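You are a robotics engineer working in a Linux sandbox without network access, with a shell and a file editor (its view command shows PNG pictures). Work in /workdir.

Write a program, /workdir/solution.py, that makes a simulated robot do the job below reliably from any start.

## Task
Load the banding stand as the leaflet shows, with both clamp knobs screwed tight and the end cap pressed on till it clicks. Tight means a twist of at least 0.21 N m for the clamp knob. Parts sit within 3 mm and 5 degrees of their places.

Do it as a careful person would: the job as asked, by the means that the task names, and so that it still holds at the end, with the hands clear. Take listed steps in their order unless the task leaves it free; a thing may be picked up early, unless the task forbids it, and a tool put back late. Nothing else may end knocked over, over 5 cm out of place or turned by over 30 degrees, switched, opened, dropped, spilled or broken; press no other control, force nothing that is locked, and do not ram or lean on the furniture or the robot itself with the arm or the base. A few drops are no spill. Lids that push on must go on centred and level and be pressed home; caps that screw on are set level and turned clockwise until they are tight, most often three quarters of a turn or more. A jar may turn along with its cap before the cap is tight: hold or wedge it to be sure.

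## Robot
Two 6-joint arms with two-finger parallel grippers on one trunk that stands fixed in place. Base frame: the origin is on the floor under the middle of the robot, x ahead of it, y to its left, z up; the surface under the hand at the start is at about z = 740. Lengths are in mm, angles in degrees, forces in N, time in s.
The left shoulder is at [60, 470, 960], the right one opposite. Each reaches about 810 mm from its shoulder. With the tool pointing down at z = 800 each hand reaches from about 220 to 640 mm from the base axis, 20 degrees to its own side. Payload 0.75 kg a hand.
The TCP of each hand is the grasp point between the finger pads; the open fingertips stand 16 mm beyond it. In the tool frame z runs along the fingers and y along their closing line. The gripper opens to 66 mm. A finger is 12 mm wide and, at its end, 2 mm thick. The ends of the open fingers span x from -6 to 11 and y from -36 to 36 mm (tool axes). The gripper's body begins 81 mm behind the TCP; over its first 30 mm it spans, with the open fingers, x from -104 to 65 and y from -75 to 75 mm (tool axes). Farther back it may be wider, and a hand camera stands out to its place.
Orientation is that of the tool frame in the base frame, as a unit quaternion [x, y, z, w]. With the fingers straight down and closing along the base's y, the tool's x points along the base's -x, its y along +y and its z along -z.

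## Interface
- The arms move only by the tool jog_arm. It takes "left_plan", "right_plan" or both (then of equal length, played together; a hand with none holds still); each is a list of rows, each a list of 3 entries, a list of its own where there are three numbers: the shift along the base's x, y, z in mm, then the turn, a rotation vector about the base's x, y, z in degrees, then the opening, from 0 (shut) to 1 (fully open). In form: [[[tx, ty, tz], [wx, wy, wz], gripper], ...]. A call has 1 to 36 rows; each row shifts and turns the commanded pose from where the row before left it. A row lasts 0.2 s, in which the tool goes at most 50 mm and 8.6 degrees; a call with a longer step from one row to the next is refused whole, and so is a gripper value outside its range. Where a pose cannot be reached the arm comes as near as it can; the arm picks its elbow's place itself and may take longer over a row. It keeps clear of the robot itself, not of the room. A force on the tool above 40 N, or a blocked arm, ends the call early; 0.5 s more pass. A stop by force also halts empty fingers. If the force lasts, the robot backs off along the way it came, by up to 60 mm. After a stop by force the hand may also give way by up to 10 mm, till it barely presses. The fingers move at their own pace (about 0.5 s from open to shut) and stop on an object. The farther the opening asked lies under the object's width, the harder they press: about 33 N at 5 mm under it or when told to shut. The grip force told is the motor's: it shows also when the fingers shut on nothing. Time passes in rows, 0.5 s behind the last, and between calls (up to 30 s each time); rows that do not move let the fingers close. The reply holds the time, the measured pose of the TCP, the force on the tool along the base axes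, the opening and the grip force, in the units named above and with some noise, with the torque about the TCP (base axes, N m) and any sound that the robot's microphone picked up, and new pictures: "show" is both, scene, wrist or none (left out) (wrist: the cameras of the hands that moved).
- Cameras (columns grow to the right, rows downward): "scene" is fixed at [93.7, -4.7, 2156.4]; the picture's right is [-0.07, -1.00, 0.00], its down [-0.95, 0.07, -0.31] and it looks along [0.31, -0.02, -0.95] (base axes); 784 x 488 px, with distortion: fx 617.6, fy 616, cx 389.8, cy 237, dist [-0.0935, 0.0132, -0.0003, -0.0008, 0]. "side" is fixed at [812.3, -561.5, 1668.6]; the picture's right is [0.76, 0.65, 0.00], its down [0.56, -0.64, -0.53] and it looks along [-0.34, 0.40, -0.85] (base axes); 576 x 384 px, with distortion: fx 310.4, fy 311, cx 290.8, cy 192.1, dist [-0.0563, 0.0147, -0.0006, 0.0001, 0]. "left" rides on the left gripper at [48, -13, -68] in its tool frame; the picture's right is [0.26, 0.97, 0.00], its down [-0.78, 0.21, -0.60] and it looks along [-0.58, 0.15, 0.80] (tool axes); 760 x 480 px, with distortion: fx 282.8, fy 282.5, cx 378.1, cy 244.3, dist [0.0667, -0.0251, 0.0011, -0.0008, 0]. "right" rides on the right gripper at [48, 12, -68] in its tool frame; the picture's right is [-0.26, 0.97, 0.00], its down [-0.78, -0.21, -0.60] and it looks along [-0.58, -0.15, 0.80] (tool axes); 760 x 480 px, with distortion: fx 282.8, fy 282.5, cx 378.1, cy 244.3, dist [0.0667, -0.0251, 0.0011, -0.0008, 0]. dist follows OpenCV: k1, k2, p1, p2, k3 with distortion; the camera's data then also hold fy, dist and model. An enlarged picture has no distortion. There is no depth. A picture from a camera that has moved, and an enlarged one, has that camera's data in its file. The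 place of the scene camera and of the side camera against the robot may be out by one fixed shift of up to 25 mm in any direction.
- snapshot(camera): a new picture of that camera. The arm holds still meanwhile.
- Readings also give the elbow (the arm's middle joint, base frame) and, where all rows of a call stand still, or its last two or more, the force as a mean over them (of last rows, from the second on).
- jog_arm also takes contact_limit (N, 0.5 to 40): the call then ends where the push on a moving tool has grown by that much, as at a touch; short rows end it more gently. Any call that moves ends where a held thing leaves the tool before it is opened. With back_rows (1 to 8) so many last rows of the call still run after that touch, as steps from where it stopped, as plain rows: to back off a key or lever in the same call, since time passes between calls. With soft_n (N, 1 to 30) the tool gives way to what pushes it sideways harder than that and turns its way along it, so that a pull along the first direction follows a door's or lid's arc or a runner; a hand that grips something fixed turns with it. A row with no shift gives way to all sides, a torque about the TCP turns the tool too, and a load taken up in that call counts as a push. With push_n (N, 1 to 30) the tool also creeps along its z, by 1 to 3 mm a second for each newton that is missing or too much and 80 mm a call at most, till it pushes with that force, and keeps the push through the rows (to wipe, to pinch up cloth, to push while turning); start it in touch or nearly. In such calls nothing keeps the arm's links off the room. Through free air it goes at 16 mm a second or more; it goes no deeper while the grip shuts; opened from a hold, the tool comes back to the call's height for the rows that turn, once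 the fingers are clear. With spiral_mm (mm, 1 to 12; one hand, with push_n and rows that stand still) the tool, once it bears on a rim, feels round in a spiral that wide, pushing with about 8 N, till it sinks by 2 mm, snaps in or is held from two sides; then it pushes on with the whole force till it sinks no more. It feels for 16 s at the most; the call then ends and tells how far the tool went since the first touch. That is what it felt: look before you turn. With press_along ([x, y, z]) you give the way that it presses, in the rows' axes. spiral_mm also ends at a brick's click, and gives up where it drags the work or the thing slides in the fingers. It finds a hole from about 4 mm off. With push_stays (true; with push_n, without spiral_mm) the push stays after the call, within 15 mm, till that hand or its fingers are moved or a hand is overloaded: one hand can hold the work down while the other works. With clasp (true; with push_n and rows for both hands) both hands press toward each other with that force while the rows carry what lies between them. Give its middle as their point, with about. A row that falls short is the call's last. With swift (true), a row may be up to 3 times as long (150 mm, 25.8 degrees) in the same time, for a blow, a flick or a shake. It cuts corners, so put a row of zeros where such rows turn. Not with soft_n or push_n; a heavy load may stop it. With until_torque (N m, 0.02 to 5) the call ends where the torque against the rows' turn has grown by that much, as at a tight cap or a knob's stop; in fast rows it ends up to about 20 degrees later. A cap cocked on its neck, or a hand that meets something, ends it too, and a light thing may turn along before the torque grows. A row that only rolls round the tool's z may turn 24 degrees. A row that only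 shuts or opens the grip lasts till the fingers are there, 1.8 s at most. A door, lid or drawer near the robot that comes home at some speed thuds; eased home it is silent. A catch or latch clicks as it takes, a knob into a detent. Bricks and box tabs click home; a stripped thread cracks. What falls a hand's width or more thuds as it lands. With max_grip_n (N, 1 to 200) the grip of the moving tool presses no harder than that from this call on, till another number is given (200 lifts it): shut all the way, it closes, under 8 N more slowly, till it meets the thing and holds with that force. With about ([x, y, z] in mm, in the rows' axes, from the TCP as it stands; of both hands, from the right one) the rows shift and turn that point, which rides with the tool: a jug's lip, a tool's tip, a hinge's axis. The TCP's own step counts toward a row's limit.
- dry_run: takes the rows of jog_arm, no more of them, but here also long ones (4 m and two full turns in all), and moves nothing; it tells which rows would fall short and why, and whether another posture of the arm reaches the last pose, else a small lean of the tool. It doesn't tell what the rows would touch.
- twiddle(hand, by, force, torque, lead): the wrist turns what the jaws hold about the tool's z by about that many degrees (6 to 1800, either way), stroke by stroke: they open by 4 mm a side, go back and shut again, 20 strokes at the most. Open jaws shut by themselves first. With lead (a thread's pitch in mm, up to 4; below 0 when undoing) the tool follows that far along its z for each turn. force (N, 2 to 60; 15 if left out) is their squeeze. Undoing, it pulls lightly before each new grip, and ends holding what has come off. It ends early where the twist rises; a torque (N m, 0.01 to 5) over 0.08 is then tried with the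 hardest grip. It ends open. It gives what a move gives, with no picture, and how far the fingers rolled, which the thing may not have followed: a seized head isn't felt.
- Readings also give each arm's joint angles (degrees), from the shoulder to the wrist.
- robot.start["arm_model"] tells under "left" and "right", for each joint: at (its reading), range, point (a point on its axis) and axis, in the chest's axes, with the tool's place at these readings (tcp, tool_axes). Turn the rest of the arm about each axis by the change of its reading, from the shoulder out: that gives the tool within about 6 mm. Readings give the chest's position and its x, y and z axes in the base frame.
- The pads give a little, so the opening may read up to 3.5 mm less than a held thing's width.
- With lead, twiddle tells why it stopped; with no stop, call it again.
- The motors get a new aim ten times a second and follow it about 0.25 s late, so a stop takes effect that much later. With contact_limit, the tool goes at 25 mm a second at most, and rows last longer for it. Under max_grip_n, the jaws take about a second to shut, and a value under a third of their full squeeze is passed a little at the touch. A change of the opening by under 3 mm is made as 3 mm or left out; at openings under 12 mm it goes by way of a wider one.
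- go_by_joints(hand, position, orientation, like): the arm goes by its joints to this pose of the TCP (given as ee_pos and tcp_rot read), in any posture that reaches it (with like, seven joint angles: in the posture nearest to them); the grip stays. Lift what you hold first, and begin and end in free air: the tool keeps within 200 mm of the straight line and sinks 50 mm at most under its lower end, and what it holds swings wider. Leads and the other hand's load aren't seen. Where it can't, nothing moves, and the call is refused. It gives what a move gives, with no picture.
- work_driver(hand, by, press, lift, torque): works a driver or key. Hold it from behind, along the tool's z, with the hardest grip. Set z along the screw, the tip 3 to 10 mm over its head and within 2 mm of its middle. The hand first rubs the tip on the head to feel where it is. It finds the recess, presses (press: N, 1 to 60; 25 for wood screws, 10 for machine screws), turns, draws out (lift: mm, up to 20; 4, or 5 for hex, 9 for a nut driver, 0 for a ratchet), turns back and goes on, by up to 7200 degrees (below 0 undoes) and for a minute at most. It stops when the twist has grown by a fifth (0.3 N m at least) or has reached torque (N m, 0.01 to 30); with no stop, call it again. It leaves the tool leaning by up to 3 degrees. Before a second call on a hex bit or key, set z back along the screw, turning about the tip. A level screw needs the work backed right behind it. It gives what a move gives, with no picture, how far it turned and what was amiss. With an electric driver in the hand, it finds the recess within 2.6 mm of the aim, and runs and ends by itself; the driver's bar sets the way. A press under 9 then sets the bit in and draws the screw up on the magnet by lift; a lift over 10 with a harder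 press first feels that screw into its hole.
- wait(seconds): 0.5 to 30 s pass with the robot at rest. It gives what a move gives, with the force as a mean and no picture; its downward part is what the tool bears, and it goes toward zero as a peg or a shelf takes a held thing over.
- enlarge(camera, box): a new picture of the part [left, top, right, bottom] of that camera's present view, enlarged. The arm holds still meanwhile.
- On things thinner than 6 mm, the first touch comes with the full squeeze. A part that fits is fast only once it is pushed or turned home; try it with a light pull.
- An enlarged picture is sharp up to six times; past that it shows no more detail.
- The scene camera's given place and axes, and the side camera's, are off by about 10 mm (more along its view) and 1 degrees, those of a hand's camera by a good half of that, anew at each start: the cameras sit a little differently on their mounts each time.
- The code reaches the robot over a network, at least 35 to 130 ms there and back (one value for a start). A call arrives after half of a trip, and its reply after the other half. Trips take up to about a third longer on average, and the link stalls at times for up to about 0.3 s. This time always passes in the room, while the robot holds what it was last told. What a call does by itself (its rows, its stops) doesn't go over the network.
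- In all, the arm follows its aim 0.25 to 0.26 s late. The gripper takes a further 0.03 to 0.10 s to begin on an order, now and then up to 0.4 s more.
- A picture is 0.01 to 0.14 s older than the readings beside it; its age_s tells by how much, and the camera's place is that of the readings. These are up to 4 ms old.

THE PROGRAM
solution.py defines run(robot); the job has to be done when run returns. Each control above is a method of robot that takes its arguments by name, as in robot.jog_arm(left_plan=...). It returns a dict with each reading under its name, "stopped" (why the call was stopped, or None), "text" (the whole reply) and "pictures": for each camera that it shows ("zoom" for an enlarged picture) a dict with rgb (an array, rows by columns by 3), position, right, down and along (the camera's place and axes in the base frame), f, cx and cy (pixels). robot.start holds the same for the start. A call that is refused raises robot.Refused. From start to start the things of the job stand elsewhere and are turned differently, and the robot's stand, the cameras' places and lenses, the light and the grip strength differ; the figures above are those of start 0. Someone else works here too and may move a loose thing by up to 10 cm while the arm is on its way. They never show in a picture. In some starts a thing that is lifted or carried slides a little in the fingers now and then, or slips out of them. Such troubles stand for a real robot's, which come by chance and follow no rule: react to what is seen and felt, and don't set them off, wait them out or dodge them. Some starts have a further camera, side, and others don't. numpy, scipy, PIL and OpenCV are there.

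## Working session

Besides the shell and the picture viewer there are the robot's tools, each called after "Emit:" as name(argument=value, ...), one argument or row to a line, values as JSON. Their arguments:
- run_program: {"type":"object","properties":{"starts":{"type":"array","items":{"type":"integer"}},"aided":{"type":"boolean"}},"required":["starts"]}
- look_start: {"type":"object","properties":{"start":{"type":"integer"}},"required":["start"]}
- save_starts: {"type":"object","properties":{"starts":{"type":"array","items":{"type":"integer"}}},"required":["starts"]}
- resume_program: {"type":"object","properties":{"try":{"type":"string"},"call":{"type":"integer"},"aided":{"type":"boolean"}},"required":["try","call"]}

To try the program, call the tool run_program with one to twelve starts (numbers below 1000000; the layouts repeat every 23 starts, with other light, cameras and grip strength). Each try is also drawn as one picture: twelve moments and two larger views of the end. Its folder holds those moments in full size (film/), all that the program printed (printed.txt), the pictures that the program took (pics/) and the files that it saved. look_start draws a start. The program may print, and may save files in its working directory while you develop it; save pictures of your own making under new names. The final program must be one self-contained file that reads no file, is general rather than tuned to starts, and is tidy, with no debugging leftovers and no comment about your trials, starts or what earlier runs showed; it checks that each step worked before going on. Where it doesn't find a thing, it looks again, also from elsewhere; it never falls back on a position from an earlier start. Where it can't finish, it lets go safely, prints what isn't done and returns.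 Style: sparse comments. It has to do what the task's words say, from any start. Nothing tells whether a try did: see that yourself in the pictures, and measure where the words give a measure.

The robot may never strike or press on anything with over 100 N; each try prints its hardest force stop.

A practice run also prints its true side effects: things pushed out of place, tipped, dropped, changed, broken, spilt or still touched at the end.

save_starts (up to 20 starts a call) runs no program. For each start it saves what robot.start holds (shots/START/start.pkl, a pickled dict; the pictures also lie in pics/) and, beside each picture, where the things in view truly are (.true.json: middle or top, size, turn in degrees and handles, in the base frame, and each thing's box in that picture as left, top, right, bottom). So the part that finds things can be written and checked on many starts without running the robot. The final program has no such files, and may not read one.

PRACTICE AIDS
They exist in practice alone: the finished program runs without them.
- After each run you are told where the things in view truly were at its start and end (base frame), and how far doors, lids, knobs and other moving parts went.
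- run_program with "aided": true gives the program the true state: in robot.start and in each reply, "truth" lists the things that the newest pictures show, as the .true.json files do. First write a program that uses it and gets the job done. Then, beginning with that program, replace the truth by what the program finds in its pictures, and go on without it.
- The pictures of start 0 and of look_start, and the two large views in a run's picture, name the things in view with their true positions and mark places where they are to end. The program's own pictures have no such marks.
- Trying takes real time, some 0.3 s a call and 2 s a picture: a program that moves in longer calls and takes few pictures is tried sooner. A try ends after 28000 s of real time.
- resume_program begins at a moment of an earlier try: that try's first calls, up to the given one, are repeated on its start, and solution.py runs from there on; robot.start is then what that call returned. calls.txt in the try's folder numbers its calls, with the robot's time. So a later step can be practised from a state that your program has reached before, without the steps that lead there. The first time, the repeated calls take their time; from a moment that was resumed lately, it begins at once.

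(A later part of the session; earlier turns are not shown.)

Emit:
run_program(
  starts=[5000,5001,5002,5003,5004,5005,5006,5007,5008,5009,5010,5011],
)

```text
start 5000: the program ran to its end; ended at 1211 s after 732 calls; force stops 0; side effects: none; picture: runs/042_start5000/film.png
truly, at the start (base frame, mm): stand base middle [502.0, -215.0, 813.0], turned 2.0 degrees; brake disc middle [500.0, 90.0, 752.0], turned -83.0 degrees; yellow hub middle [503.0, -460.0, 760.0], turned -137.0 degrees; bundling film reel middle [604.0, 278.0, 798.0], turned 172.0 degrees; blue hub middle [489.0, 180.0, 760.0], turned -83.0 degrees; guide roller middle [589.0, 102.0, 798.0], turned -83.0 degrees; spacer sleeve middle [677.0, -476.0, 755.0], turned -11.0 degrees; green hub middle [457.0, 327.0, 761.0], turned 65.0 degrees; paper band roll middle [584.0, -547.0, 763.0], turned -61.0 degrees; keeper disc middle [455.0, -336.0, 749.0], turned -141.0 degrees; clamp knob middle [578.0, 191.0, 755.0], turned 97.0 degrees; clamp knob middle [542.0, -322.0, 753.0], turned -35.0 degrees; end cap middle [649.0, -391.0, 755.0], turned -9.0 degrees; hub board middle [533.0, 185.0, 753.0], turned -83.0 degrees; hub board middle [571.0, -456.0, 753.0], turned -86.0 degrees
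truly, at the end (base frame, mm): stand base middle [502.0, -215.0, 813.0], turned 2.0 degrees; brake disc middle [402.0, -218.0, 758.0], turned 176.0 degrees; yellow hub middle [402.0, -218.0, 774.0], turned -129.0 degrees; bundling film reel middle [403.0, -219.0, 820.0], turned 112.0 degrees; blue hub middle [402.0, -218.0, 866.0], turned -133.0 degrees; guide roller middle [502.0, -214.0, 804.0], turned -133.0 degrees; spacer sleeve middle [602.0, -212.0, 769.0], turned 41.0 degrees; green hub middle [602.0, -212.0, 800.0], turned 56.0 degrees; paper band roll middle [603.0, -213.0, 807.0], turned 39.0 degrees; keeper disc middle [602.0, -212.0, 826.0], turned 107.0 degrees; clamp knob middle [402.0, -218.0, 885.0], turned -4.0 degrees; clamp knob middle [602.0, -212.0, 837.0], turned 175.0 degrees; end cap middle [502.0, -215.0, 862.0], turned 25.0 degrees; hub board middle [571.0, -456.0, 753.0], turned -86.0 degrees
Trying again: the clamp knob is not where it was.
The stand is loaded, the end cap has clicked and both knobs are tight.

start 5001: the program ran to its end; ended at 1248 s after 717 calls; force stops 0; side effects: none; picture: runs/042_start5001/film.png
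truly, at the start (base frame, mm): stand base middle [485.0, -157.0, 813.0], turned -179.0 degrees; brake disc middle [485.0, 100.0, 752.0], turned -87.0 degrees; yellow hub middle [465.0, -498.0, 760.0], turned 126.0 degrees; bundling film reel middle [620.0, 323.0, 795.0], turned 51.0 degrees; blue hub middle [480.0, 190.0, 760.0], turned -87.0 degrees; guide roller middle [574.0, 105.0, 798.0], turned -87.0 degrees; spacer sleeve middle [580.0, -292.0, 750.0], turned 0.0 degrees; green hub middle [436.0, 317.0, 764.0], turned -109.0 degrees; paper band roll middle [607.0, -581.0, 762.0], turned 85.0 degrees; keeper disc middle [438.0, -388.0, 749.0], turned 92.0 degrees; clamp knob middle [570.0, 195.0, 755.0], turned 93.0 degrees; clamp knob middle [649.0, -386.0, 747.0], turned -137.0 degrees; end cap middle [536.0, -323.0, 755.0], turned -177.0 degrees; hub board middle [544.0, -448.0, 753.0], turned -88.0 degrees; hub board middle [525.0, 192.0, 753.0], turned -87.0 degrees
truly, at the end (base frame, mm): stand base middle [484.0, -158.0, 813.0], turned -179.0 degrees; brake disc middle [585.0, -156.0, 758.0], turned -40.0 degrees; yellow hub middle [584.0, -156.0, 774.0], turned 116.0 degrees; bundling film reel middle [584.0, -156.0, 820.0], turned -60.0 degrees; blue hub middle [584.0, -156.0, 866.0], turned -140.0 degrees; guide roller middle [484.0, -158.0, 804.0], turned -127.0 degrees; spacer sleeve middle [385.0, -160.0, 769.0], turned -48.0 degrees; green hub middle [385.0, -160.0, 800.0], turned -50.0 degrees; paper band roll middle [386.0, -160.0, 807.0], turned -166.0 degrees; keeper disc middle [385.0, -160.0, 826.0], turned 121.0 degrees; clamp knob middle [584.0, -156.0, 885.0], turned -91.0 degrees; clamp knob middle [384.0, -160.0, 837.0],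 turned 177.0 degrees; end cap middle [484.0, -158.0, 862.0], turned -103.0 degrees; hub board middle [544.0, -448.0, 753.0], turned -88.0 degrees
Trying again: the blue hub is not where it was.
The stand is loaded, the end cap has clicked and both knobs are tight.

start 5002: the program ran to its end; ended at 1228 s after 757 calls; force stops 0; side effects: none; picture: runs/042_start5002/film.png
truly, at the start (base frame, mm): stand base middle [518.0, -158.0, 813.0], turned -178.0 degrees; brake disc middle [562.0, 160.0, 752.0], turned -83.0 degrees; yellow hub middle [455.0, -515.0, 760.0], turned -10.0 degrees; bundling film reel middle [666.0, 348.0, 798.0], turned 69.0 degrees; blue hub middle [550.0, 250.0, 760.0], turned -83.0 degrees; guide roller middle [651.0, 172.0, 798.0], turned -83.0 degrees; spacer sleeve middle [607.0, -369.0, 763.0], turned 83.0 degrees; green hub middle [489.0, 375.0, 763.0], turned -76.0 degrees; paper band roll middle [612.0, -521.0, 763.0], turned -113.0 degrees; keeper disc middle [519.0, -359.0, 752.0], turned 111.0 degrees; clamp knob middle [640.0, 261.0, 755.0], turned 97.0 degrees; clamp knob middle [633.0, -309.0, 755.0], turned 83.0 degrees; end cap middle [600.0, -435.0, 755.0], turned -130.0 degrees; hub board middle [543.0, -414.0, 753.0], turned -93.0 degrees; hub board middle [595.0, 255.0, 753.0], turned -83.0 degrees
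truly, at the end (base frame, mm): stand base middle [517.0, -158.0, 813.0], turned -178.0 degrees; brake disc middle [617.0, -155.0, 758.0], turned 172.0 degrees; yellow hub middle [617.0, -154.0, 774.0], turned -31.0 degrees; bundling film reel middle [617.0, -154.0, 820.0], turned -6.0 degrees; blue hub middle [617.0, -154.0, 866.0], turned 138.0 degrees; guide roller middle [517.0, -158.0, 804.0], turned -132.0 degrees; spacer sleeve middle [418.0, -162.0, 769.0], turned 117.0 degrees; green hub middle [418.0, -161.0, 800.0], turned 102.0 degrees; paper band roll middle [418.0, -161.0, 807.0], turned -3.0 degrees; keeper disc middle [417.0, -162.0, 826.0], turned 151.0 degrees; clamp knob middle [617.0, -154.0, 885.0], turned -108.0 degrees; clamp knob middle [417.0, -162.0, 837.0], turned -36.0 degrees; end cap middle [517.0, -158.0, 862.0], turned -104.0 degrees; hub board middle [543.0, -414.0, 753.0], turned -93.0 degrees
The stand is loaded, the end cap has clicked and both knobs are tight.

start 5003: the program ran to its end; ended at 1248 s after 767 calls; force stops 0; side effects: none; picture: runs/042_start5003/film.png
truly, at the start (base frame, mm): stand base middle [576.0, -102.0, 813.0], turned -91.0 degrees; brake disc middle [526.0, 129.0, 752.0], turned -91.0 degrees; yellow hub middle [604.0, -474.0, 760.0], turned -177.0 degrees; bundling film reel middle [638.0, 370.0, 794.0], turned 164.0 degrees; blue hub middle [528.0, 219.0, 760.0], turned -91.0 degrees; guide roller middle [616.0, 128.0, 798.0], turned -91.0 degrees; spacer sleeve middle [575.0, -411.0, 763.0], turned -69.0 degrees; green hub middle [480.0, 369.0, 761.0], turned -101.0 degrees; paper band roll middle [656.0, -568.0, 760.0], turned 117.0 degrees; keeper disc middle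 [469.0, -397.0, 752.0], turned 165.0 degrees; clamp knob middle [504.0, 294.0, 755.0], turned -151.0 degrees; clamp knob middle [645.0, -393.0, 755.0], turned -110.0 degrees; end cap middle [571.0, -281.0, 747.0], turned 113.0 degrees; hub board middle [559.0, -421.0, 753.0], turned -91.0 degrees
truly, at the end (base frame, mm): stand base middle [573.0, -101.0, 813.0], turned -91.0 degrees; brake disc middle [575.0, -1.0, 758.0], turned 176.0 degrees; yellow hub middle [575.0, -2.0, 774.0], turned -85.0 degrees; bundling film reel middle [575.0, -2.0, 820.0], turned 56.0 degrees; blue hub middle [575.0, -2.0, 866.0], turned 160.0 degrees; guide roller middle [573.0, -101.0, 804.0], turned 178.0 degrees; spacer sleeve middle [572.0, -201.0, 769.0], turned -38.0 degrees; green hub middle [572.0, -201.0, 800.0], turned -121.0 degrees; paper band roll middle [571.0, -201.0, 807.0], turned -164.0 degrees; keeper disc middle [572.0, -201.0, 826.0], turned 45.0 degrees; clamp knob middle [575.0, -1.0, 885.0], turned 20.0 degrees; clamp knob middle [572.0, -201.0, 837.0], turned 120.0 degrees; end cap middle [573.0, -101.0, 862.0], turned 53.0 degrees; hub board middle [560.0, -421.0, 753.0], turned -91.0 degrees
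The stand is loaded, the end cap has clicked and both knobs are tight.

start 5004: the program ran to its end; ended at 1582 s after 915 calls; force stops 0; side effects: none; picture: runs/042_start5004/film.png
truly, at the start (base frame, mm): stand base middle [560.0, -43.0, 813.0], turned -86.0 degrees; brake disc middle [523.0, 187.0, 752.0], turned -67.0 degrees; yellow hub middle [455.0, -264.0, 757.0], turned -63.0 degrees; bundling film reel middle [566.0, 411.0, 798.0], turned -145.0 degrees; blue hub middle [489.0, 270.0, 760.0], turned -67.0 degrees; guide roller middle [606.0, 222.0, 798.0], turned -67.0 degrees; spacer sleeve middle [511.0, -337.0, 763.0], turned -53.0 degrees; green hub middle [471.0, 373.0, 764.0], turned -99.0 degrees; paper band roll middle [634.0, -507.0, 760.0], turned 99.0 degrees; keeper disc middle [526.0, -492.0, 752.0], turned -35.0 degrees; clamp knob middle [572.0, 305.0, 755.0], turned 113.0 degrees; clamp knob middle [661.0, -223.0, 749.0], turned -33.0 degrees; end cap middle [570.0, -353.0, 755.0], turned -105.0 degrees; hub board middle [530.0, 288.0, 753.0], turned -67.0 degrees; hub board middle [570.0, -363.0, 753.0], turned -86.0 degrees
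truly, at the end (base frame, mm): stand base middle [560.0, -43.0, 813.0], turned -86.0 degrees; brake disc middle [553.0, 57.0, 758.0], turned -97.0 degrees; yellow hub middle [554.0, 57.0, 774.0], turned 86.0 degrees; bundling film reel middle [553.0, 57.0, 820.0], turned 149.0 degrees; blue hub middle [553.0, 58.0, 866.0], turned -123.0 degrees; guide roller middle [560.0, -42.0, 804.0], turned 173.0 degrees; spacer sleeve middle [566.0, -142.0, 769.0], turned -26.0 degrees; green hub middle [567.0, -143.0, 800.0], turned -150.0 degrees; paper band roll middle [568.0, -142.0, 807.0], turned -131.0 degrees; keeper disc middle [567.0, -143.0, 826.0], turned -25.0 degrees; clamp knob middle [553.0, 57.0, 885.0], turned -9.0 degrees; clamp knob middle [567.0, -142.0, 837.0], turned -128.0 degrees; end cap middle [560.0, -43.0, 862.0], turned -43.0 degrees; hub board middle [530.0, 288.0, 753.0], turned -67.0 degrees; hub board middle [570.0, -363.0, 753.0], turned -86.0 degrees
Trying again: the fingers missed the clamp knob.
Trying again: the fingers missed the clamp knob.
Trying again: the fingers missed the clamp knob.
The stand is loaded, the end cap has clicked and both knobs are tight.

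start 5005: the program ran to its end; ended at 1086 s after 657 calls; force stops 0; side effects: none; picture: runs/042_start5005/film.png
truly, at the start (base frame, mm): stand base middle [464.0, -148.0, 813.0], turned -10.0 degrees; brake disc middle [468.0, 298.0, 749.0], turned 90.0 degrees; yellow hub middle [398.0, -533.0, 760.0], turned 28.0 degrees; bundling film reel middle [688.0, 316.0, 794.0], turned -125.0 degrees; blue hub middle [518.0, 202.0, 760.0], turned -96.0 degrees; guide roller middle [598.0, 103.0, 798.0], turned -96.0 degrees; spacer sleeve middle [604.0, -400.0, 755.0], turned 87.0 degrees; green hub middle [549.0, 284.0, 764.0], turned -165.0 degrees; paper band roll middle [508.0, -466.0, 763.0], turned 141.0 degrees; keeper disc middle [467.0, -323.0, 752.0], turned 24.0 degrees; clamp knob middle [607.0, 193.0, 755.0], turned 84.0 degrees; clamp knob middle [439.0, -403.0, 755.0], turned -69.0 degrees; end cap middle [588.0, -511.0, 747.0], turned 23.0 degrees; hub board middle [493.0, -439.0, 753.0], turned -96.0 degrees; hub board middle [563.0, 197.0, 753.0], turned -96.0 degrees
truly, at the end (base frame, mm): stand base middle [463.0, -149.0, 813.0], turned -10.0 degrees; brake disc middle [365.0, -132.0, 758.0], turned -142.0 degrees; yellow hub middle [365.0, -132.0, 774.0], turned -61.0 degrees; bundling film reel middle [365.0, -132.0, 820.0], turned 174.0 degrees; blue hub middle [365.0, -132.0, 866.0], turned 164.0 degrees; guide roller middle [463.0, -148.0, 804.0], turned -157.0 degrees; spacer sleeve middle [561.0, -167.0, 769.0], turned 141.0 degrees; green hub middle [562.0, -167.0, 800.0], turned 127.0 degrees; paper band roll middle [561.0, -167.0, 807.0], turned 150.0 degrees; keeper disc middle [562.0, -167.0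, 826.0], turned 63.0 degrees; clamp knob middle [365.0, -131.0, 885.0], turned -94.0 degrees; clamp knob middle [562.0, -167.0, 837.0], turned 171.0 degrees; end cap middle [463.0, -149.0, 862.0], turned 93.0 degrees; hub board middle [493.0, -439.0, 753.0], turned -96.0 degrees
Trying again: the clamp knob is not where it was.
The stand is loaded, the end cap has clicked and both knobs are tight.

start 5006: the program ran to its end; ended at 1233 s after 750 calls; force stops 0; side effects: none; picture: runs/042_start5006/film.png
truly, at the start (base frame, mm): stand base middle [546.0, -4.0, 813.0], turned -86.0 degrees; brake disc middle [496.0, 242.0, 752.0], turned -76.0 degrees; yellow hub middle [468.0, -447.0, 758.0], turned 4.0 degrees; bundling film reel middle [609.0, 445.0, 794.0], turned 67.0 degrees; blue hub middle [474.0, 329.0, 760.0], turned -76.0 degrees; guide roller middle [583.0, 263.0, 798.0], turned -76.0 degrees; spacer sleeve middle [578.0, -429.0, 763.0], turned -106.0 degrees; green hub middle [443.0, 461.0, 763.0], turned -78.0 degrees; paper band roll middle [664.0, -460.0, 759.0], turned -132.0 degrees; keeper disc middle [460.0, -306.0, 751.0], turned -75.0 degrees; clamp knob middle [436.0, 392.0, 755.0], turned 99.0 degrees; clamp knob middle [654.0, -214.0, 752.0], turned -150.0 degrees; end cap middle [643.0, -313.0, 755.0], turned 60.0 degrees; hub board middle [556.0, -310.0, 753.0], turned -91.0 degrees; hub board middle [518.0, 340.0, 753.0], turned -76.0 degrees
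truly, at the end (base frame, mm): stand base middle [546.0, -5.0, 813.0], turned -87.0 degrees; brake disc middle [540.0, 95.0, 758.0], turned 154.0 degrees; yellow hub middle [539.0, 96.0, 774.0], turned -138.0 degrees; bundling film reel middle [539.0, 96.0, 820.0], turned 16.0 degrees; blue hub middle [539.0, 96.0, 866.0], turned -136.0 degrees; guide roller middle [545.0, -4.0, 804.0], turned 3.0 degrees; spacer sleeve middle [552.0, -104.0, 769.0], turned -162.0 degrees; green hub middle [551.0, -105.0, 800.0], turned -155.0 degrees; paper band roll middle [550.0, -104.0, 807.0], turned -51.0 degrees; keeper disc middle [552.0, -104.0, 826.0], turned -163.0 degrees; clamp knob middle [539.0, 95.0, 885.0], turned -106.0 degrees; clamp knob middle [552.0, -104.0, 837.0], turned 170.0 degrees; end cap middle [546.0, -5.0, 862.0], turned 21.0 degrees; hub board middle [518.0, 340.0, 753.0], turned -76.0 degrees; hub board middle [556.0, -310.0, 753.0], turned -91.0 degrees
Trying again: the green hub is not where it was.
The stand is loaded, the end cap has clicked and both knobs are tight.

start 5007: the program ran to its end; ended at 1118 s after 628 calls; force stops 0; side effects: none; picture: runs/042_start5007/film.png
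truly, at the start (base frame, mm): stand base middle [454.0, -195.0, 813.0], turned 3.0 degrees; brake disc middle [468.0, 104.0, 752.0], turned -96.0 degrees; yellow hub middle [378.0, -544.0, 760.0], turned -138.0 degrees; bundling film reel middle [633.0, 320.0, 794.0], turned 56.0 degrees; blue hub middle [477.0, 194.0, 760.0], turned -96.0 degrees; guide roller middle [558.0, 95.0, 798.0], turned -96.0 degrees; spacer sleeve middle [331.0, -460.0, 750.0], turned 98.0 degrees; green hub middle [481.0, 339.0, 761.0], turned -129.0 degrees; paper band roll middle [523.0, -535.0, 763.0], turned -95.0 degrees; keeper disc middle [376.0, -406.0, 752.0], turned 170.0 degrees; clamp knob middle [553.0, 262.0, 755.0], turned -93.0 degrees; clamp knob middle [484.0, -334.0, 755.0], turned 104.0 degrees; end cap middle [552.0, -599.0, 747.0], turned -154.0 degrees; hub board middle [459.0, -448.0, 753.0], turned -96.0 degrees; hub board middle [522.0, 189.0, 753.0], turned -96.0 degrees
truly, at the end (base frame, mm): stand base middle [454.0, -196.0, 813.0], turned 3.0 degrees; brake disc middle [354.0, -201.0, 758.0], turned 134.0 degrees; yellow hub middle [354.0, -201.0, 774.0], turned 102.0 degrees; bundling film reel middle [354.0, -201.0, 820.0], turned -119.0 degrees; blue hub middle [354.0, -201.0, 866.0], turned -150.0 degrees; guide roller middle [454.0, -195.0, 804.0], turned -131.0 degrees; spacer sleeve middle [554.0, -190.0, 769.0], turned 129.0 degrees; green hub middle [553.0, -191.0, 800.0], turned 82.0 degrees; paper band roll middle [553.0, -190.0, 807.0], turned -15.0 degrees; keeper disc middle [553.0, -190.0, 826.0], turned 145.0 degrees; clamp knob middle [354.0, -201.0, 885.0], turned 50.0 degrees; clamp knob middle [554.0, -190.0, 837.0], turned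 43.0 degrees; end cap middle [454.0, -196.0, 862.0], turned -76.0 degrees; hub board middle [459.0, -448.0, 753.0], turned -96.0 degrees
The stand is loaded, the end cap has clicked and both knobs are tight.

start 5008: the program ran to its end; ended at 1138 s after 687 calls; force stops 0; side effects: none; picture: runs/042_start5008/film.png
truly, at the start (base frame, mm): stand base middle [518.0, -36.0, 813.0], turned -87.0 degrees; brake disc middle [459.0, 217.0, 752.0], turned -93.0 degrees; yellow hub middle [520.0, -440.0, 760.0], turned -149.0 degrees; bundling film reel middle [557.0, 419.0, 798.0], turned -94.0 degrees; blue hub middle [464.0, 307.0, 760.0], turned -93.0 degrees; guide roller middle [549.0, 212.0, 798.0], turned -93.0 degrees; spacer sleeve middle [424.0, -421.0, 755.0], turned 94.0 degrees; green hub middle [456.0, 411.0, 764.0], turned -109.0 degrees; paper band roll middle [474.0, -284.0, 763.0], turned 10.0 degrees; keeper disc middle [628.0, -488.0, 750.0], turned 141.0 degrees; clamp knob middle [554.0, 302.0, 755.0], turned 87.0 degrees; clamp knob middle [605.0, -325.0, 755.0], turned 95.0 degrees; end cap middle [632.0, -366.0, 747.0], turned 9.0 degrees; hub board middle [527.0, -356.0, 753.0], turned -87.0 degrees
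truly, at the end (base frame, mm): stand base middle [517.0, -36.0, 813.0], turned -87.0 degrees; brake disc middle [512.0, 64.0, 758.0], turned -118.0 degrees; yellow hub middle [513.0, 63.0, 774.0], turned 139.0 degrees; bundling film reel middle [513.0, 63.0, 820.0], turned -145.0 degrees; blue hub middle [513.0, 63.0, 866.0], turned -144.0 degrees; guide roller middle [517.0, -35.0, 804.0], turned -1.0 degrees; spacer sleeve middle [523.0, -135.0, 769.0], turned 144.0 degrees; green hub middle [523.0, -136.0, 800.0], turned 179.0 degrees; paper band roll middle [523.0, -136.0, 807.0], turned 29.0 degrees; keeper disc middle [522.0, -136.0, 826.0], turned -151.0 degrees; clamp knob middle [512.0, 64.0, 885.0], turned -59.0 degrees; clamp knob middle [523.0, -136.0, 837.0], turned -36.0 degrees; end cap middle [517.0, -36.0, 862.0], turned 59.0 degrees; hub board middle [509.0, 304.0, 753.0], turned -93.0 degrees; hub board middle [527.0, -356.0, 753.0], turned -87.0 degrees
Trying again: the brake disc is not where it was.
The stand is loaded, the end cap has clicked and both knobs are tight.

start 5009: the program ran to its end; ended at 1177 s after 711 calls; force stops 0; side effects: none; picture: runs/042_start5009/film.png
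truly, at the start (base frame, mm): stand base middle [538.0, -64.0, 813.0], turned -90.0 degrees; brake disc middle [492.0, 169.0, 752.0], turned -88.0 degrees; yellow hub middle [416.0, -517.0, 757.0], turned -64.0 degrees; bundling film reel middle [636.0, 386.0, 795.0], turned -173.0 degrees; blue hub middle [490.0, 259.0, 760.0], turned -88.0 degrees; guide roller middle [582.0, 172.0, 798.0], turned -88.0 degrees; spacer sleeve middle [438.0, -225.0, 750.0], turned -176.0 degrees; green hub middle [492.0, 380.0, 764.0], turned -176.0 degrees; paper band roll middle [631.0, -309.0, 760.0], turned -6.0 degrees; keeper disc middle [611.0, -425.0, 752.0], turned 56.0 degrees; clamp knob middle [603.0, 318.0, 755.0], turned 93.0 degrees; clamp knob middle [588.0, -522.0, 752.0], turned 117.0 degrees; end cap middle [525.0, -266.0, 755.0], turned 59.0 degrees; hub board middle [535.0, 260.0, 753.0], turned -88.0 degrees; hub board middle [526.0, -384.0, 753.0], turned -90.0 degrees
truly, at the end (base frame, mm): stand base middle [538.0, -64.0, 813.0], turned -90.0 degrees; brake disc middle [538.0, 36.0, 758.0], turned 162.0 degrees; yellow hub middle [539.0, 36.0, 774.0], turned 104.0 degrees; bundling film reel middle [538.0, 35.0, 820.0], turned 126.0 degrees; blue hub middle [538.0, 35.0, 866.0], turned -157.0 degrees; guide roller middle [537.0, -64.0, 804.0], turned -146.0 degrees; spacer sleeve middle [537.0, -165.0, 769.0], turned 177.0 degrees; green hub middle [537.0, -165.0, 800.0], turned 91.0 degrees; paper band roll middle [536.0, -165.0, 807.0], turned 22.0 degrees; keeper disc middle [537.0, -164.0, 826.0], turned 45.0 degrees; clamp knob middle [539.0, 36.0, 885.0], turned -101.0 degrees; clamp knob middle [537.0, -164.0, 837.0], turned 92.0 degrees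; end cap middle [538.0, -64.0, 862.0], turned 28.0 degrees; hub board middle [526.0, -384.0, 753.0], turned -90.0 degrees; hub board middle [534.0, 261.0, 753.0], turned -89.0 degrees
The stand is loaded, the end cap has clicked and both knobs are tight.

start 5010: the program ran to its end; ended at 1345 s after 805 calls; force stops 0; side effects: none; picture: runs/042_start5010/film.png
truly, at the start (base frame, mm): stand base middle [508.0, -147.0, 813.0], turned -176.0 degrees; brake disc middle [553.0, 159.0, 752.0], turned -88.0 degrees; yellow hub middle [437.0, -497.0, 760.0], turned 135.0 degrees; bundling film reel middle [647.0, 451.0, 768.0], turned -170.0 degrees; blue hub middle [549.0, 249.0, 760.0], turned -88.0 degrees; guide roller middle [643.0, 163.0, 798.0], turned -88.0 degrees; spacer sleeve middle [424.0, -383.0, 755.0], turned -163.0 degrees; green hub middle [543.0, 387.0, 762.0], turned 161.0 degrees; paper band roll middle [546.0, -477.0, 763.0], turned 109.0 degrees; keeper disc middle [613.0, -289.0, 752.0], turned 153.0 degrees; clamp knob middle [639.0, 252.0, 755.0], turned 92.0 degrees; clamp knob middle [530.0, -336.0, 755.0], turned 178.0 degrees; end cap middle [464.0, -341.0, 755.0], turned -141.0 degrees; hub board middle [531.0, -391.0, 753.0], turned -93.0 degrees; hub board middle [594.0, 251.0, 753.0], turned -88.0 degrees
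truly, at the end (base frame, mm): stand base middle [508.0, -147.0, 813.0], turned -176.0 degrees; brake disc middle [608.0, -140.0, 758.0], turned 173.0 degrees; yellow hub middle [608.0, -140.0, 774.0], turned 115.0 degrees; bundling film reel middle [608.0, -139.0, 820.0], turned -110.0 degrees; blue hub middle [608.0, -141.0, 866.0], turned -171.0 degrees; guide roller middle [507.0, -148.0, 804.0], turned -162.0 degrees; spacer sleeve middle [409.0, -155.0, 769.0], turned -109.0 degrees; green hub middle [409.0, -155.0, 800.0], turned 11.0 degrees; paper band roll middle [409.0, -154.0, 807.0], turned 89.0 degrees; keeper disc middle [409.0, -154.0, 826.0], turned 122.0 degrees; clamp knob middle [608.0, -140.0, 885.0], turned -135.0 degrees; clamp knob middle [408.0, -155.0, 837.0], turned 84.0 degrees; end cap middle [508.0, -147.0, 862.0], turned -125.0 degrees; hub board middle [531.0, -390.0, 753.0], turned -93.0 degrees
Trying again: the blue hub is not where it was.
The stand is loaded, the end cap has clicked and both knobs are tight.

start 5011: the program ran to its end; ended at 1279 s after 793 calls; force stops 0; side effects: none; picture: runs/042_start5011/film.png
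truly, at the start (base frame, mm): stand base middle [526.0, -108.0, 813.0], turned -93.0 degrees; brake disc middle [497.0, 133.0, 752.0], turned -86.0 degrees; yellow hub middle [513.0, -346.0, 760.0], turned -171.0 degrees; bundling film reel middle [686.0, 346.0, 768.0], turned 95.0 degrees; blue hub middle [491.0, 223.0, 760.0], turned -86.0 degrees; guide roller middle [587.0, 139.0, 798.0], turned -86.0 degrees; spacer sleeve middle [386.0, -314.0, 750.0], turned -99.0 degrees; green hub middle [482.0, 333.0, 764.0], turned -94.0 degrees; paper band roll middle [536.0, -489.0, 763.0], turned -9.0 degrees; keeper disc middle [393.0, -405.0, 749.0], turned -85.0 degrees; clamp knob middle [581.0, 228.0, 755.0], turned 94.0 degrees; clamp knob middle [599.0, -511.0, 747.0], turned -76.0 degrees; end cap middle [386.0, -547.0, 747.0], turned 139.0 degrees; hub board middle [497.0, -427.0, 753.0], turned -93.0 degrees; hub board middle [536.0, 226.0, 753.0], turned -86.0 degrees; leaflet middle [784.0, -194.0, 873.0], turned -96.0 degrees
truly, at the end (base frame, mm): stand base middle [525.0, -108.0, 813.0], turned -93.0 degrees; brake disc middle [532.0, -9.0, 758.0], turned 173.0 degrees; yellow hub middle [531.0, -8.0, 774.0], turned -118.0 degrees; bundling film reel middle [532.0, -9.0, 820.0], turned -95.0 degrees; blue hub middle [531.0, -9.0, 866.0], turned 174.0 degrees; guide roller middle [526.0, -108.0, 804.0], turned -136.0 degrees; spacer sleeve middle [520.0, -208.0, 769.0], turned 51.0 degrees; green hub middle [519.0, -208.0, 800.0], turned -155.0 degrees; paper band roll middle [520.0, -208.0, 807.0], turned 50.0 degrees; keeper disc middle [519.0, -208.0, 826.0], turned 1.0 degrees; clamp knob middle [531.0, -8.0, 885.0], turned -30.0 degrees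; clamp knob middle [520.0, -208.0, 837.0], turned 179.0 degrees; end cap middle [525.0, -108.0, 862.0], turned 169.0 degrees; hub board middle [497.0, -427.0, 753.0], turned -93.0 degrees
Trying again: the keeper disc is not where it was.
The stand is loaded, the end cap has clicked and both knobs are tight.
```

```bash
cd /workdir && cmp solution.py old/final_042.py && wc solution.py && ls runs | tail -15 && cat runs/042_start5004/printed.txt | head -60
```

```text
 2055 11961 99085 solution.py
041_start43
041_start44
041_start45
042_start5000
042_start5001
042_start5002
042_start5003
042_start5004
042_start5005
042_start5006
042_start5007
042_start5008
042_start5009
042_start5010
042_start5011
Trying again: the fingers missed the clamp knob.
Trying again: the fingers missed the clamp knob.
Trying again: the fingers missed the clamp knob.
The stand is loaded, the end cap has clicked and both knobs are tight.
```

```bash
cd /workdir && ls runs/042_start5004 runs/042_start5004/film; ls runs/042_start5004/pics | wc -l
```

```text
runs/042_start5004:
calls.txt
film
film.png
pics
printed.txt
solution.py

runs/042_start5004/film:
00_0s.png
01_52s.png
02_90s.png
03_181s.png
04_253s.png
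05_388s.png
06_537s.png
07_787s.png
08_919s.png
09_1134s.png
10_1331s.png
11_1582s.png
412
```

View /workdir/runs/042_start5004/film.png

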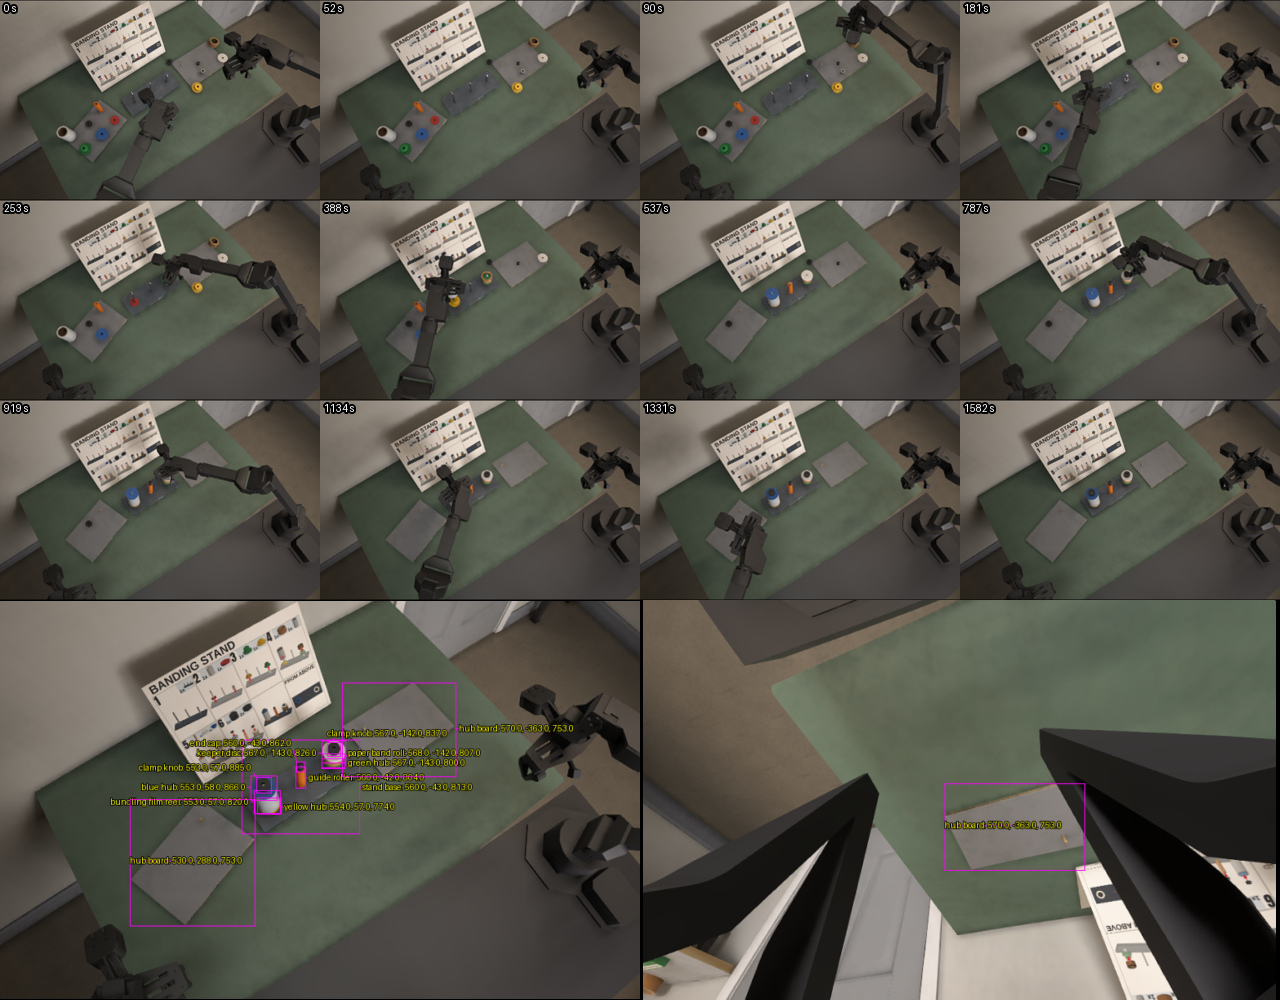

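```bash
cd /workdir && wc -l runs/042_start5004/calls.txt && tail -150 runs/042_start5004/calls.txt | cut -c1-160
```

```text
915 runs/042_start5004/calls.txt
766 1310.7 s jog_arm
767 1312.7 s jog_arm
768 1312.8 s snapshot
769 1315.9 s jog_arm
770 1316.0 s snapshot
771 1319.3 s jog_arm
772 1319.4 s snapshot
773 1322.5 s jog_arm
774 1322.6 s snapshot
775 1324.9 s jog_arm
776 1325.0 s snapshot
777 1328.3 s jog_arm
778 1328.4 s snapshot
779 1330.9 s jog_arm
780 1331.1 s snapshot
781 1334.5 s jog_arm
782 1334.7 s snapshot
783 1337.8 s jog_arm
784 1337.9 s snapshot
785 1340.2 s jog_arm
786 1340.3 s snapshot
787 1344.2 s jog_arm
788 1344.3 s snapshot
789 1348.1 s jog_arm
790 1348.3 s snapshot
791 1350.5 s jog_arm
792 1350.7 s snapshot
793 1355.5 s jog_arm
794 1357.6 s jog_arm
795 1357.7 s snapshot
796 1360.8 s jog_arm
797 1360.9 s snapshot
798 1364.2 s jog_arm
799 1364.3 s snapshot
800 1367.4 s jog_arm
801 1367.5 s snapshot
802 1369.8 s jog_arm
803 1369.9 s snapshot
804 1373.2 s jog_arm
805 1373.3 s snapshot
806 1375.8 s jog_arm
807 1375.9 s snapshot
808 1379.4 s jog_arm
809 1379.5 s snapshot
810 1382.6 s jog_arm
811 1382.7 s snapshot
812 1385.0 s jog_arm
813 1385.1 s snapshot
814 1389.0 s jog_arm
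815 1389.1 s snapshot
816 1393.0 s jog_arm
817 1393.1 s snapshot
818 1395.4 s jog_arm
819 1395.5 s snapshot
820 1416.1 s jog_arm
821 1416.2 s snapshot
822 1418.7 s jog_arm
823 1418.9 s snapshot
824 1421.4 s jog_arm
825 1421.6 s snapshot
826 1438.4 s jog_arm
827 1438.5 s snapshot
828 1441.0 s jog_arm
829 1441.1 s snapshot
830 1443.8 s jog_arm
831 1444.0 s snapshot
832 1462.9 s jog_arm
833 1469.0 s jog_arm
834 1469.1 s snapshot
835 1472.8 s jog_arm
836 1472.9 s snapshot
837 1476.3 s jog_arm
838 1476.5 s snapshot
839 1488.2 s jog_arm
840 1488.4 s snapshot
841 1491.1 s jog_arm
842 1491.2 s snapshot
843 1493.9 s jog_arm
844 1494.0 s snapshot
845 1496.2 s jog_arm
846 1496.3 s snapshot
847 1498.0 s jog_arm
848 1499.0 s jog_arm
849 1501.1 s jog_arm
850 1501.9 s jog_arm
851 1502.8 s jog_arm
852 1503.6 s jog_arm
853 1504.5 s jog_arm
854 1505.3 s jog_arm
855 1506.1 s jog_arm
856 1507.0 s jog_arm
857 1508.0 s jog_arm
858 1513.1 s jog_arm
859 1513.2 s snapshot
860 1515.0 s jog_arm
861 1516.0 s jog_arm
862 1516.9 s jog_arm
863 1517.8 s jog_arm
864 1518.7 s jog_arm
865 1519.5 s jog_arm
866 1520.4 s jog_arm
867 1521.3 s jog_arm
868 1522.1 s jog_arm
869 1523.0 s jog_arm
870 1523.8 s jog_arm
871 1524.7 s jog_arm
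872 1525.6 s jog_arm
873 1526.6 s jog_arm
874 1527.5 s jog_arm
875 1528.5 s jog_arm
876 1533.5 s jog_arm
877 1533.7 s snapshot
878 1535.5 s jog_arm
879 1536.7 s jog_arm
880 1537.5 s jog_arm
881 1538.3 s jog_arm
882 1539.3 s jog_arm
883 1540.2 s jog_arm
884 1541.0 s jog_arm
885 1541.8 s jog_arm
886 1542.7 s jog_arm
887 1543.5 s jog_arm
888 1544.4 s jog_arm
889 1545.2 s jog_arm
890 1546.1 s jog_arm
891 1546.9 s jog_arm
892 1547.8 s jog_arm
893 1548.8 s jog_arm
894 1553.9 s jog_arm
895 1554.0 s snapshot
896 1556.9 s jog_arm
897 1560.4 s jog_arm
898 1561.5 s jog_arm
899 1562.5 s jog_arm
900 1563.3 s jog_arm
901 1564.2 s jog_arm
902 1565.0 s jog_arm
903 1565.8 s jog_arm
904 1566.8 s jog_arm
905 1567.6 s jog_arm
906 1568.5 s jog_arm
907 1569.4 s jog_arm
908 1570.4 s jog_arm
909 1571.2 s jog_arm
910 1572.2 s jog_arm
911 1573.0 s jog_arm
912 1574.0 s jog_arm
913 1576.3 s jog_arm
914 1576.4 s snapshot
915 1581.5 s jog_arm
```

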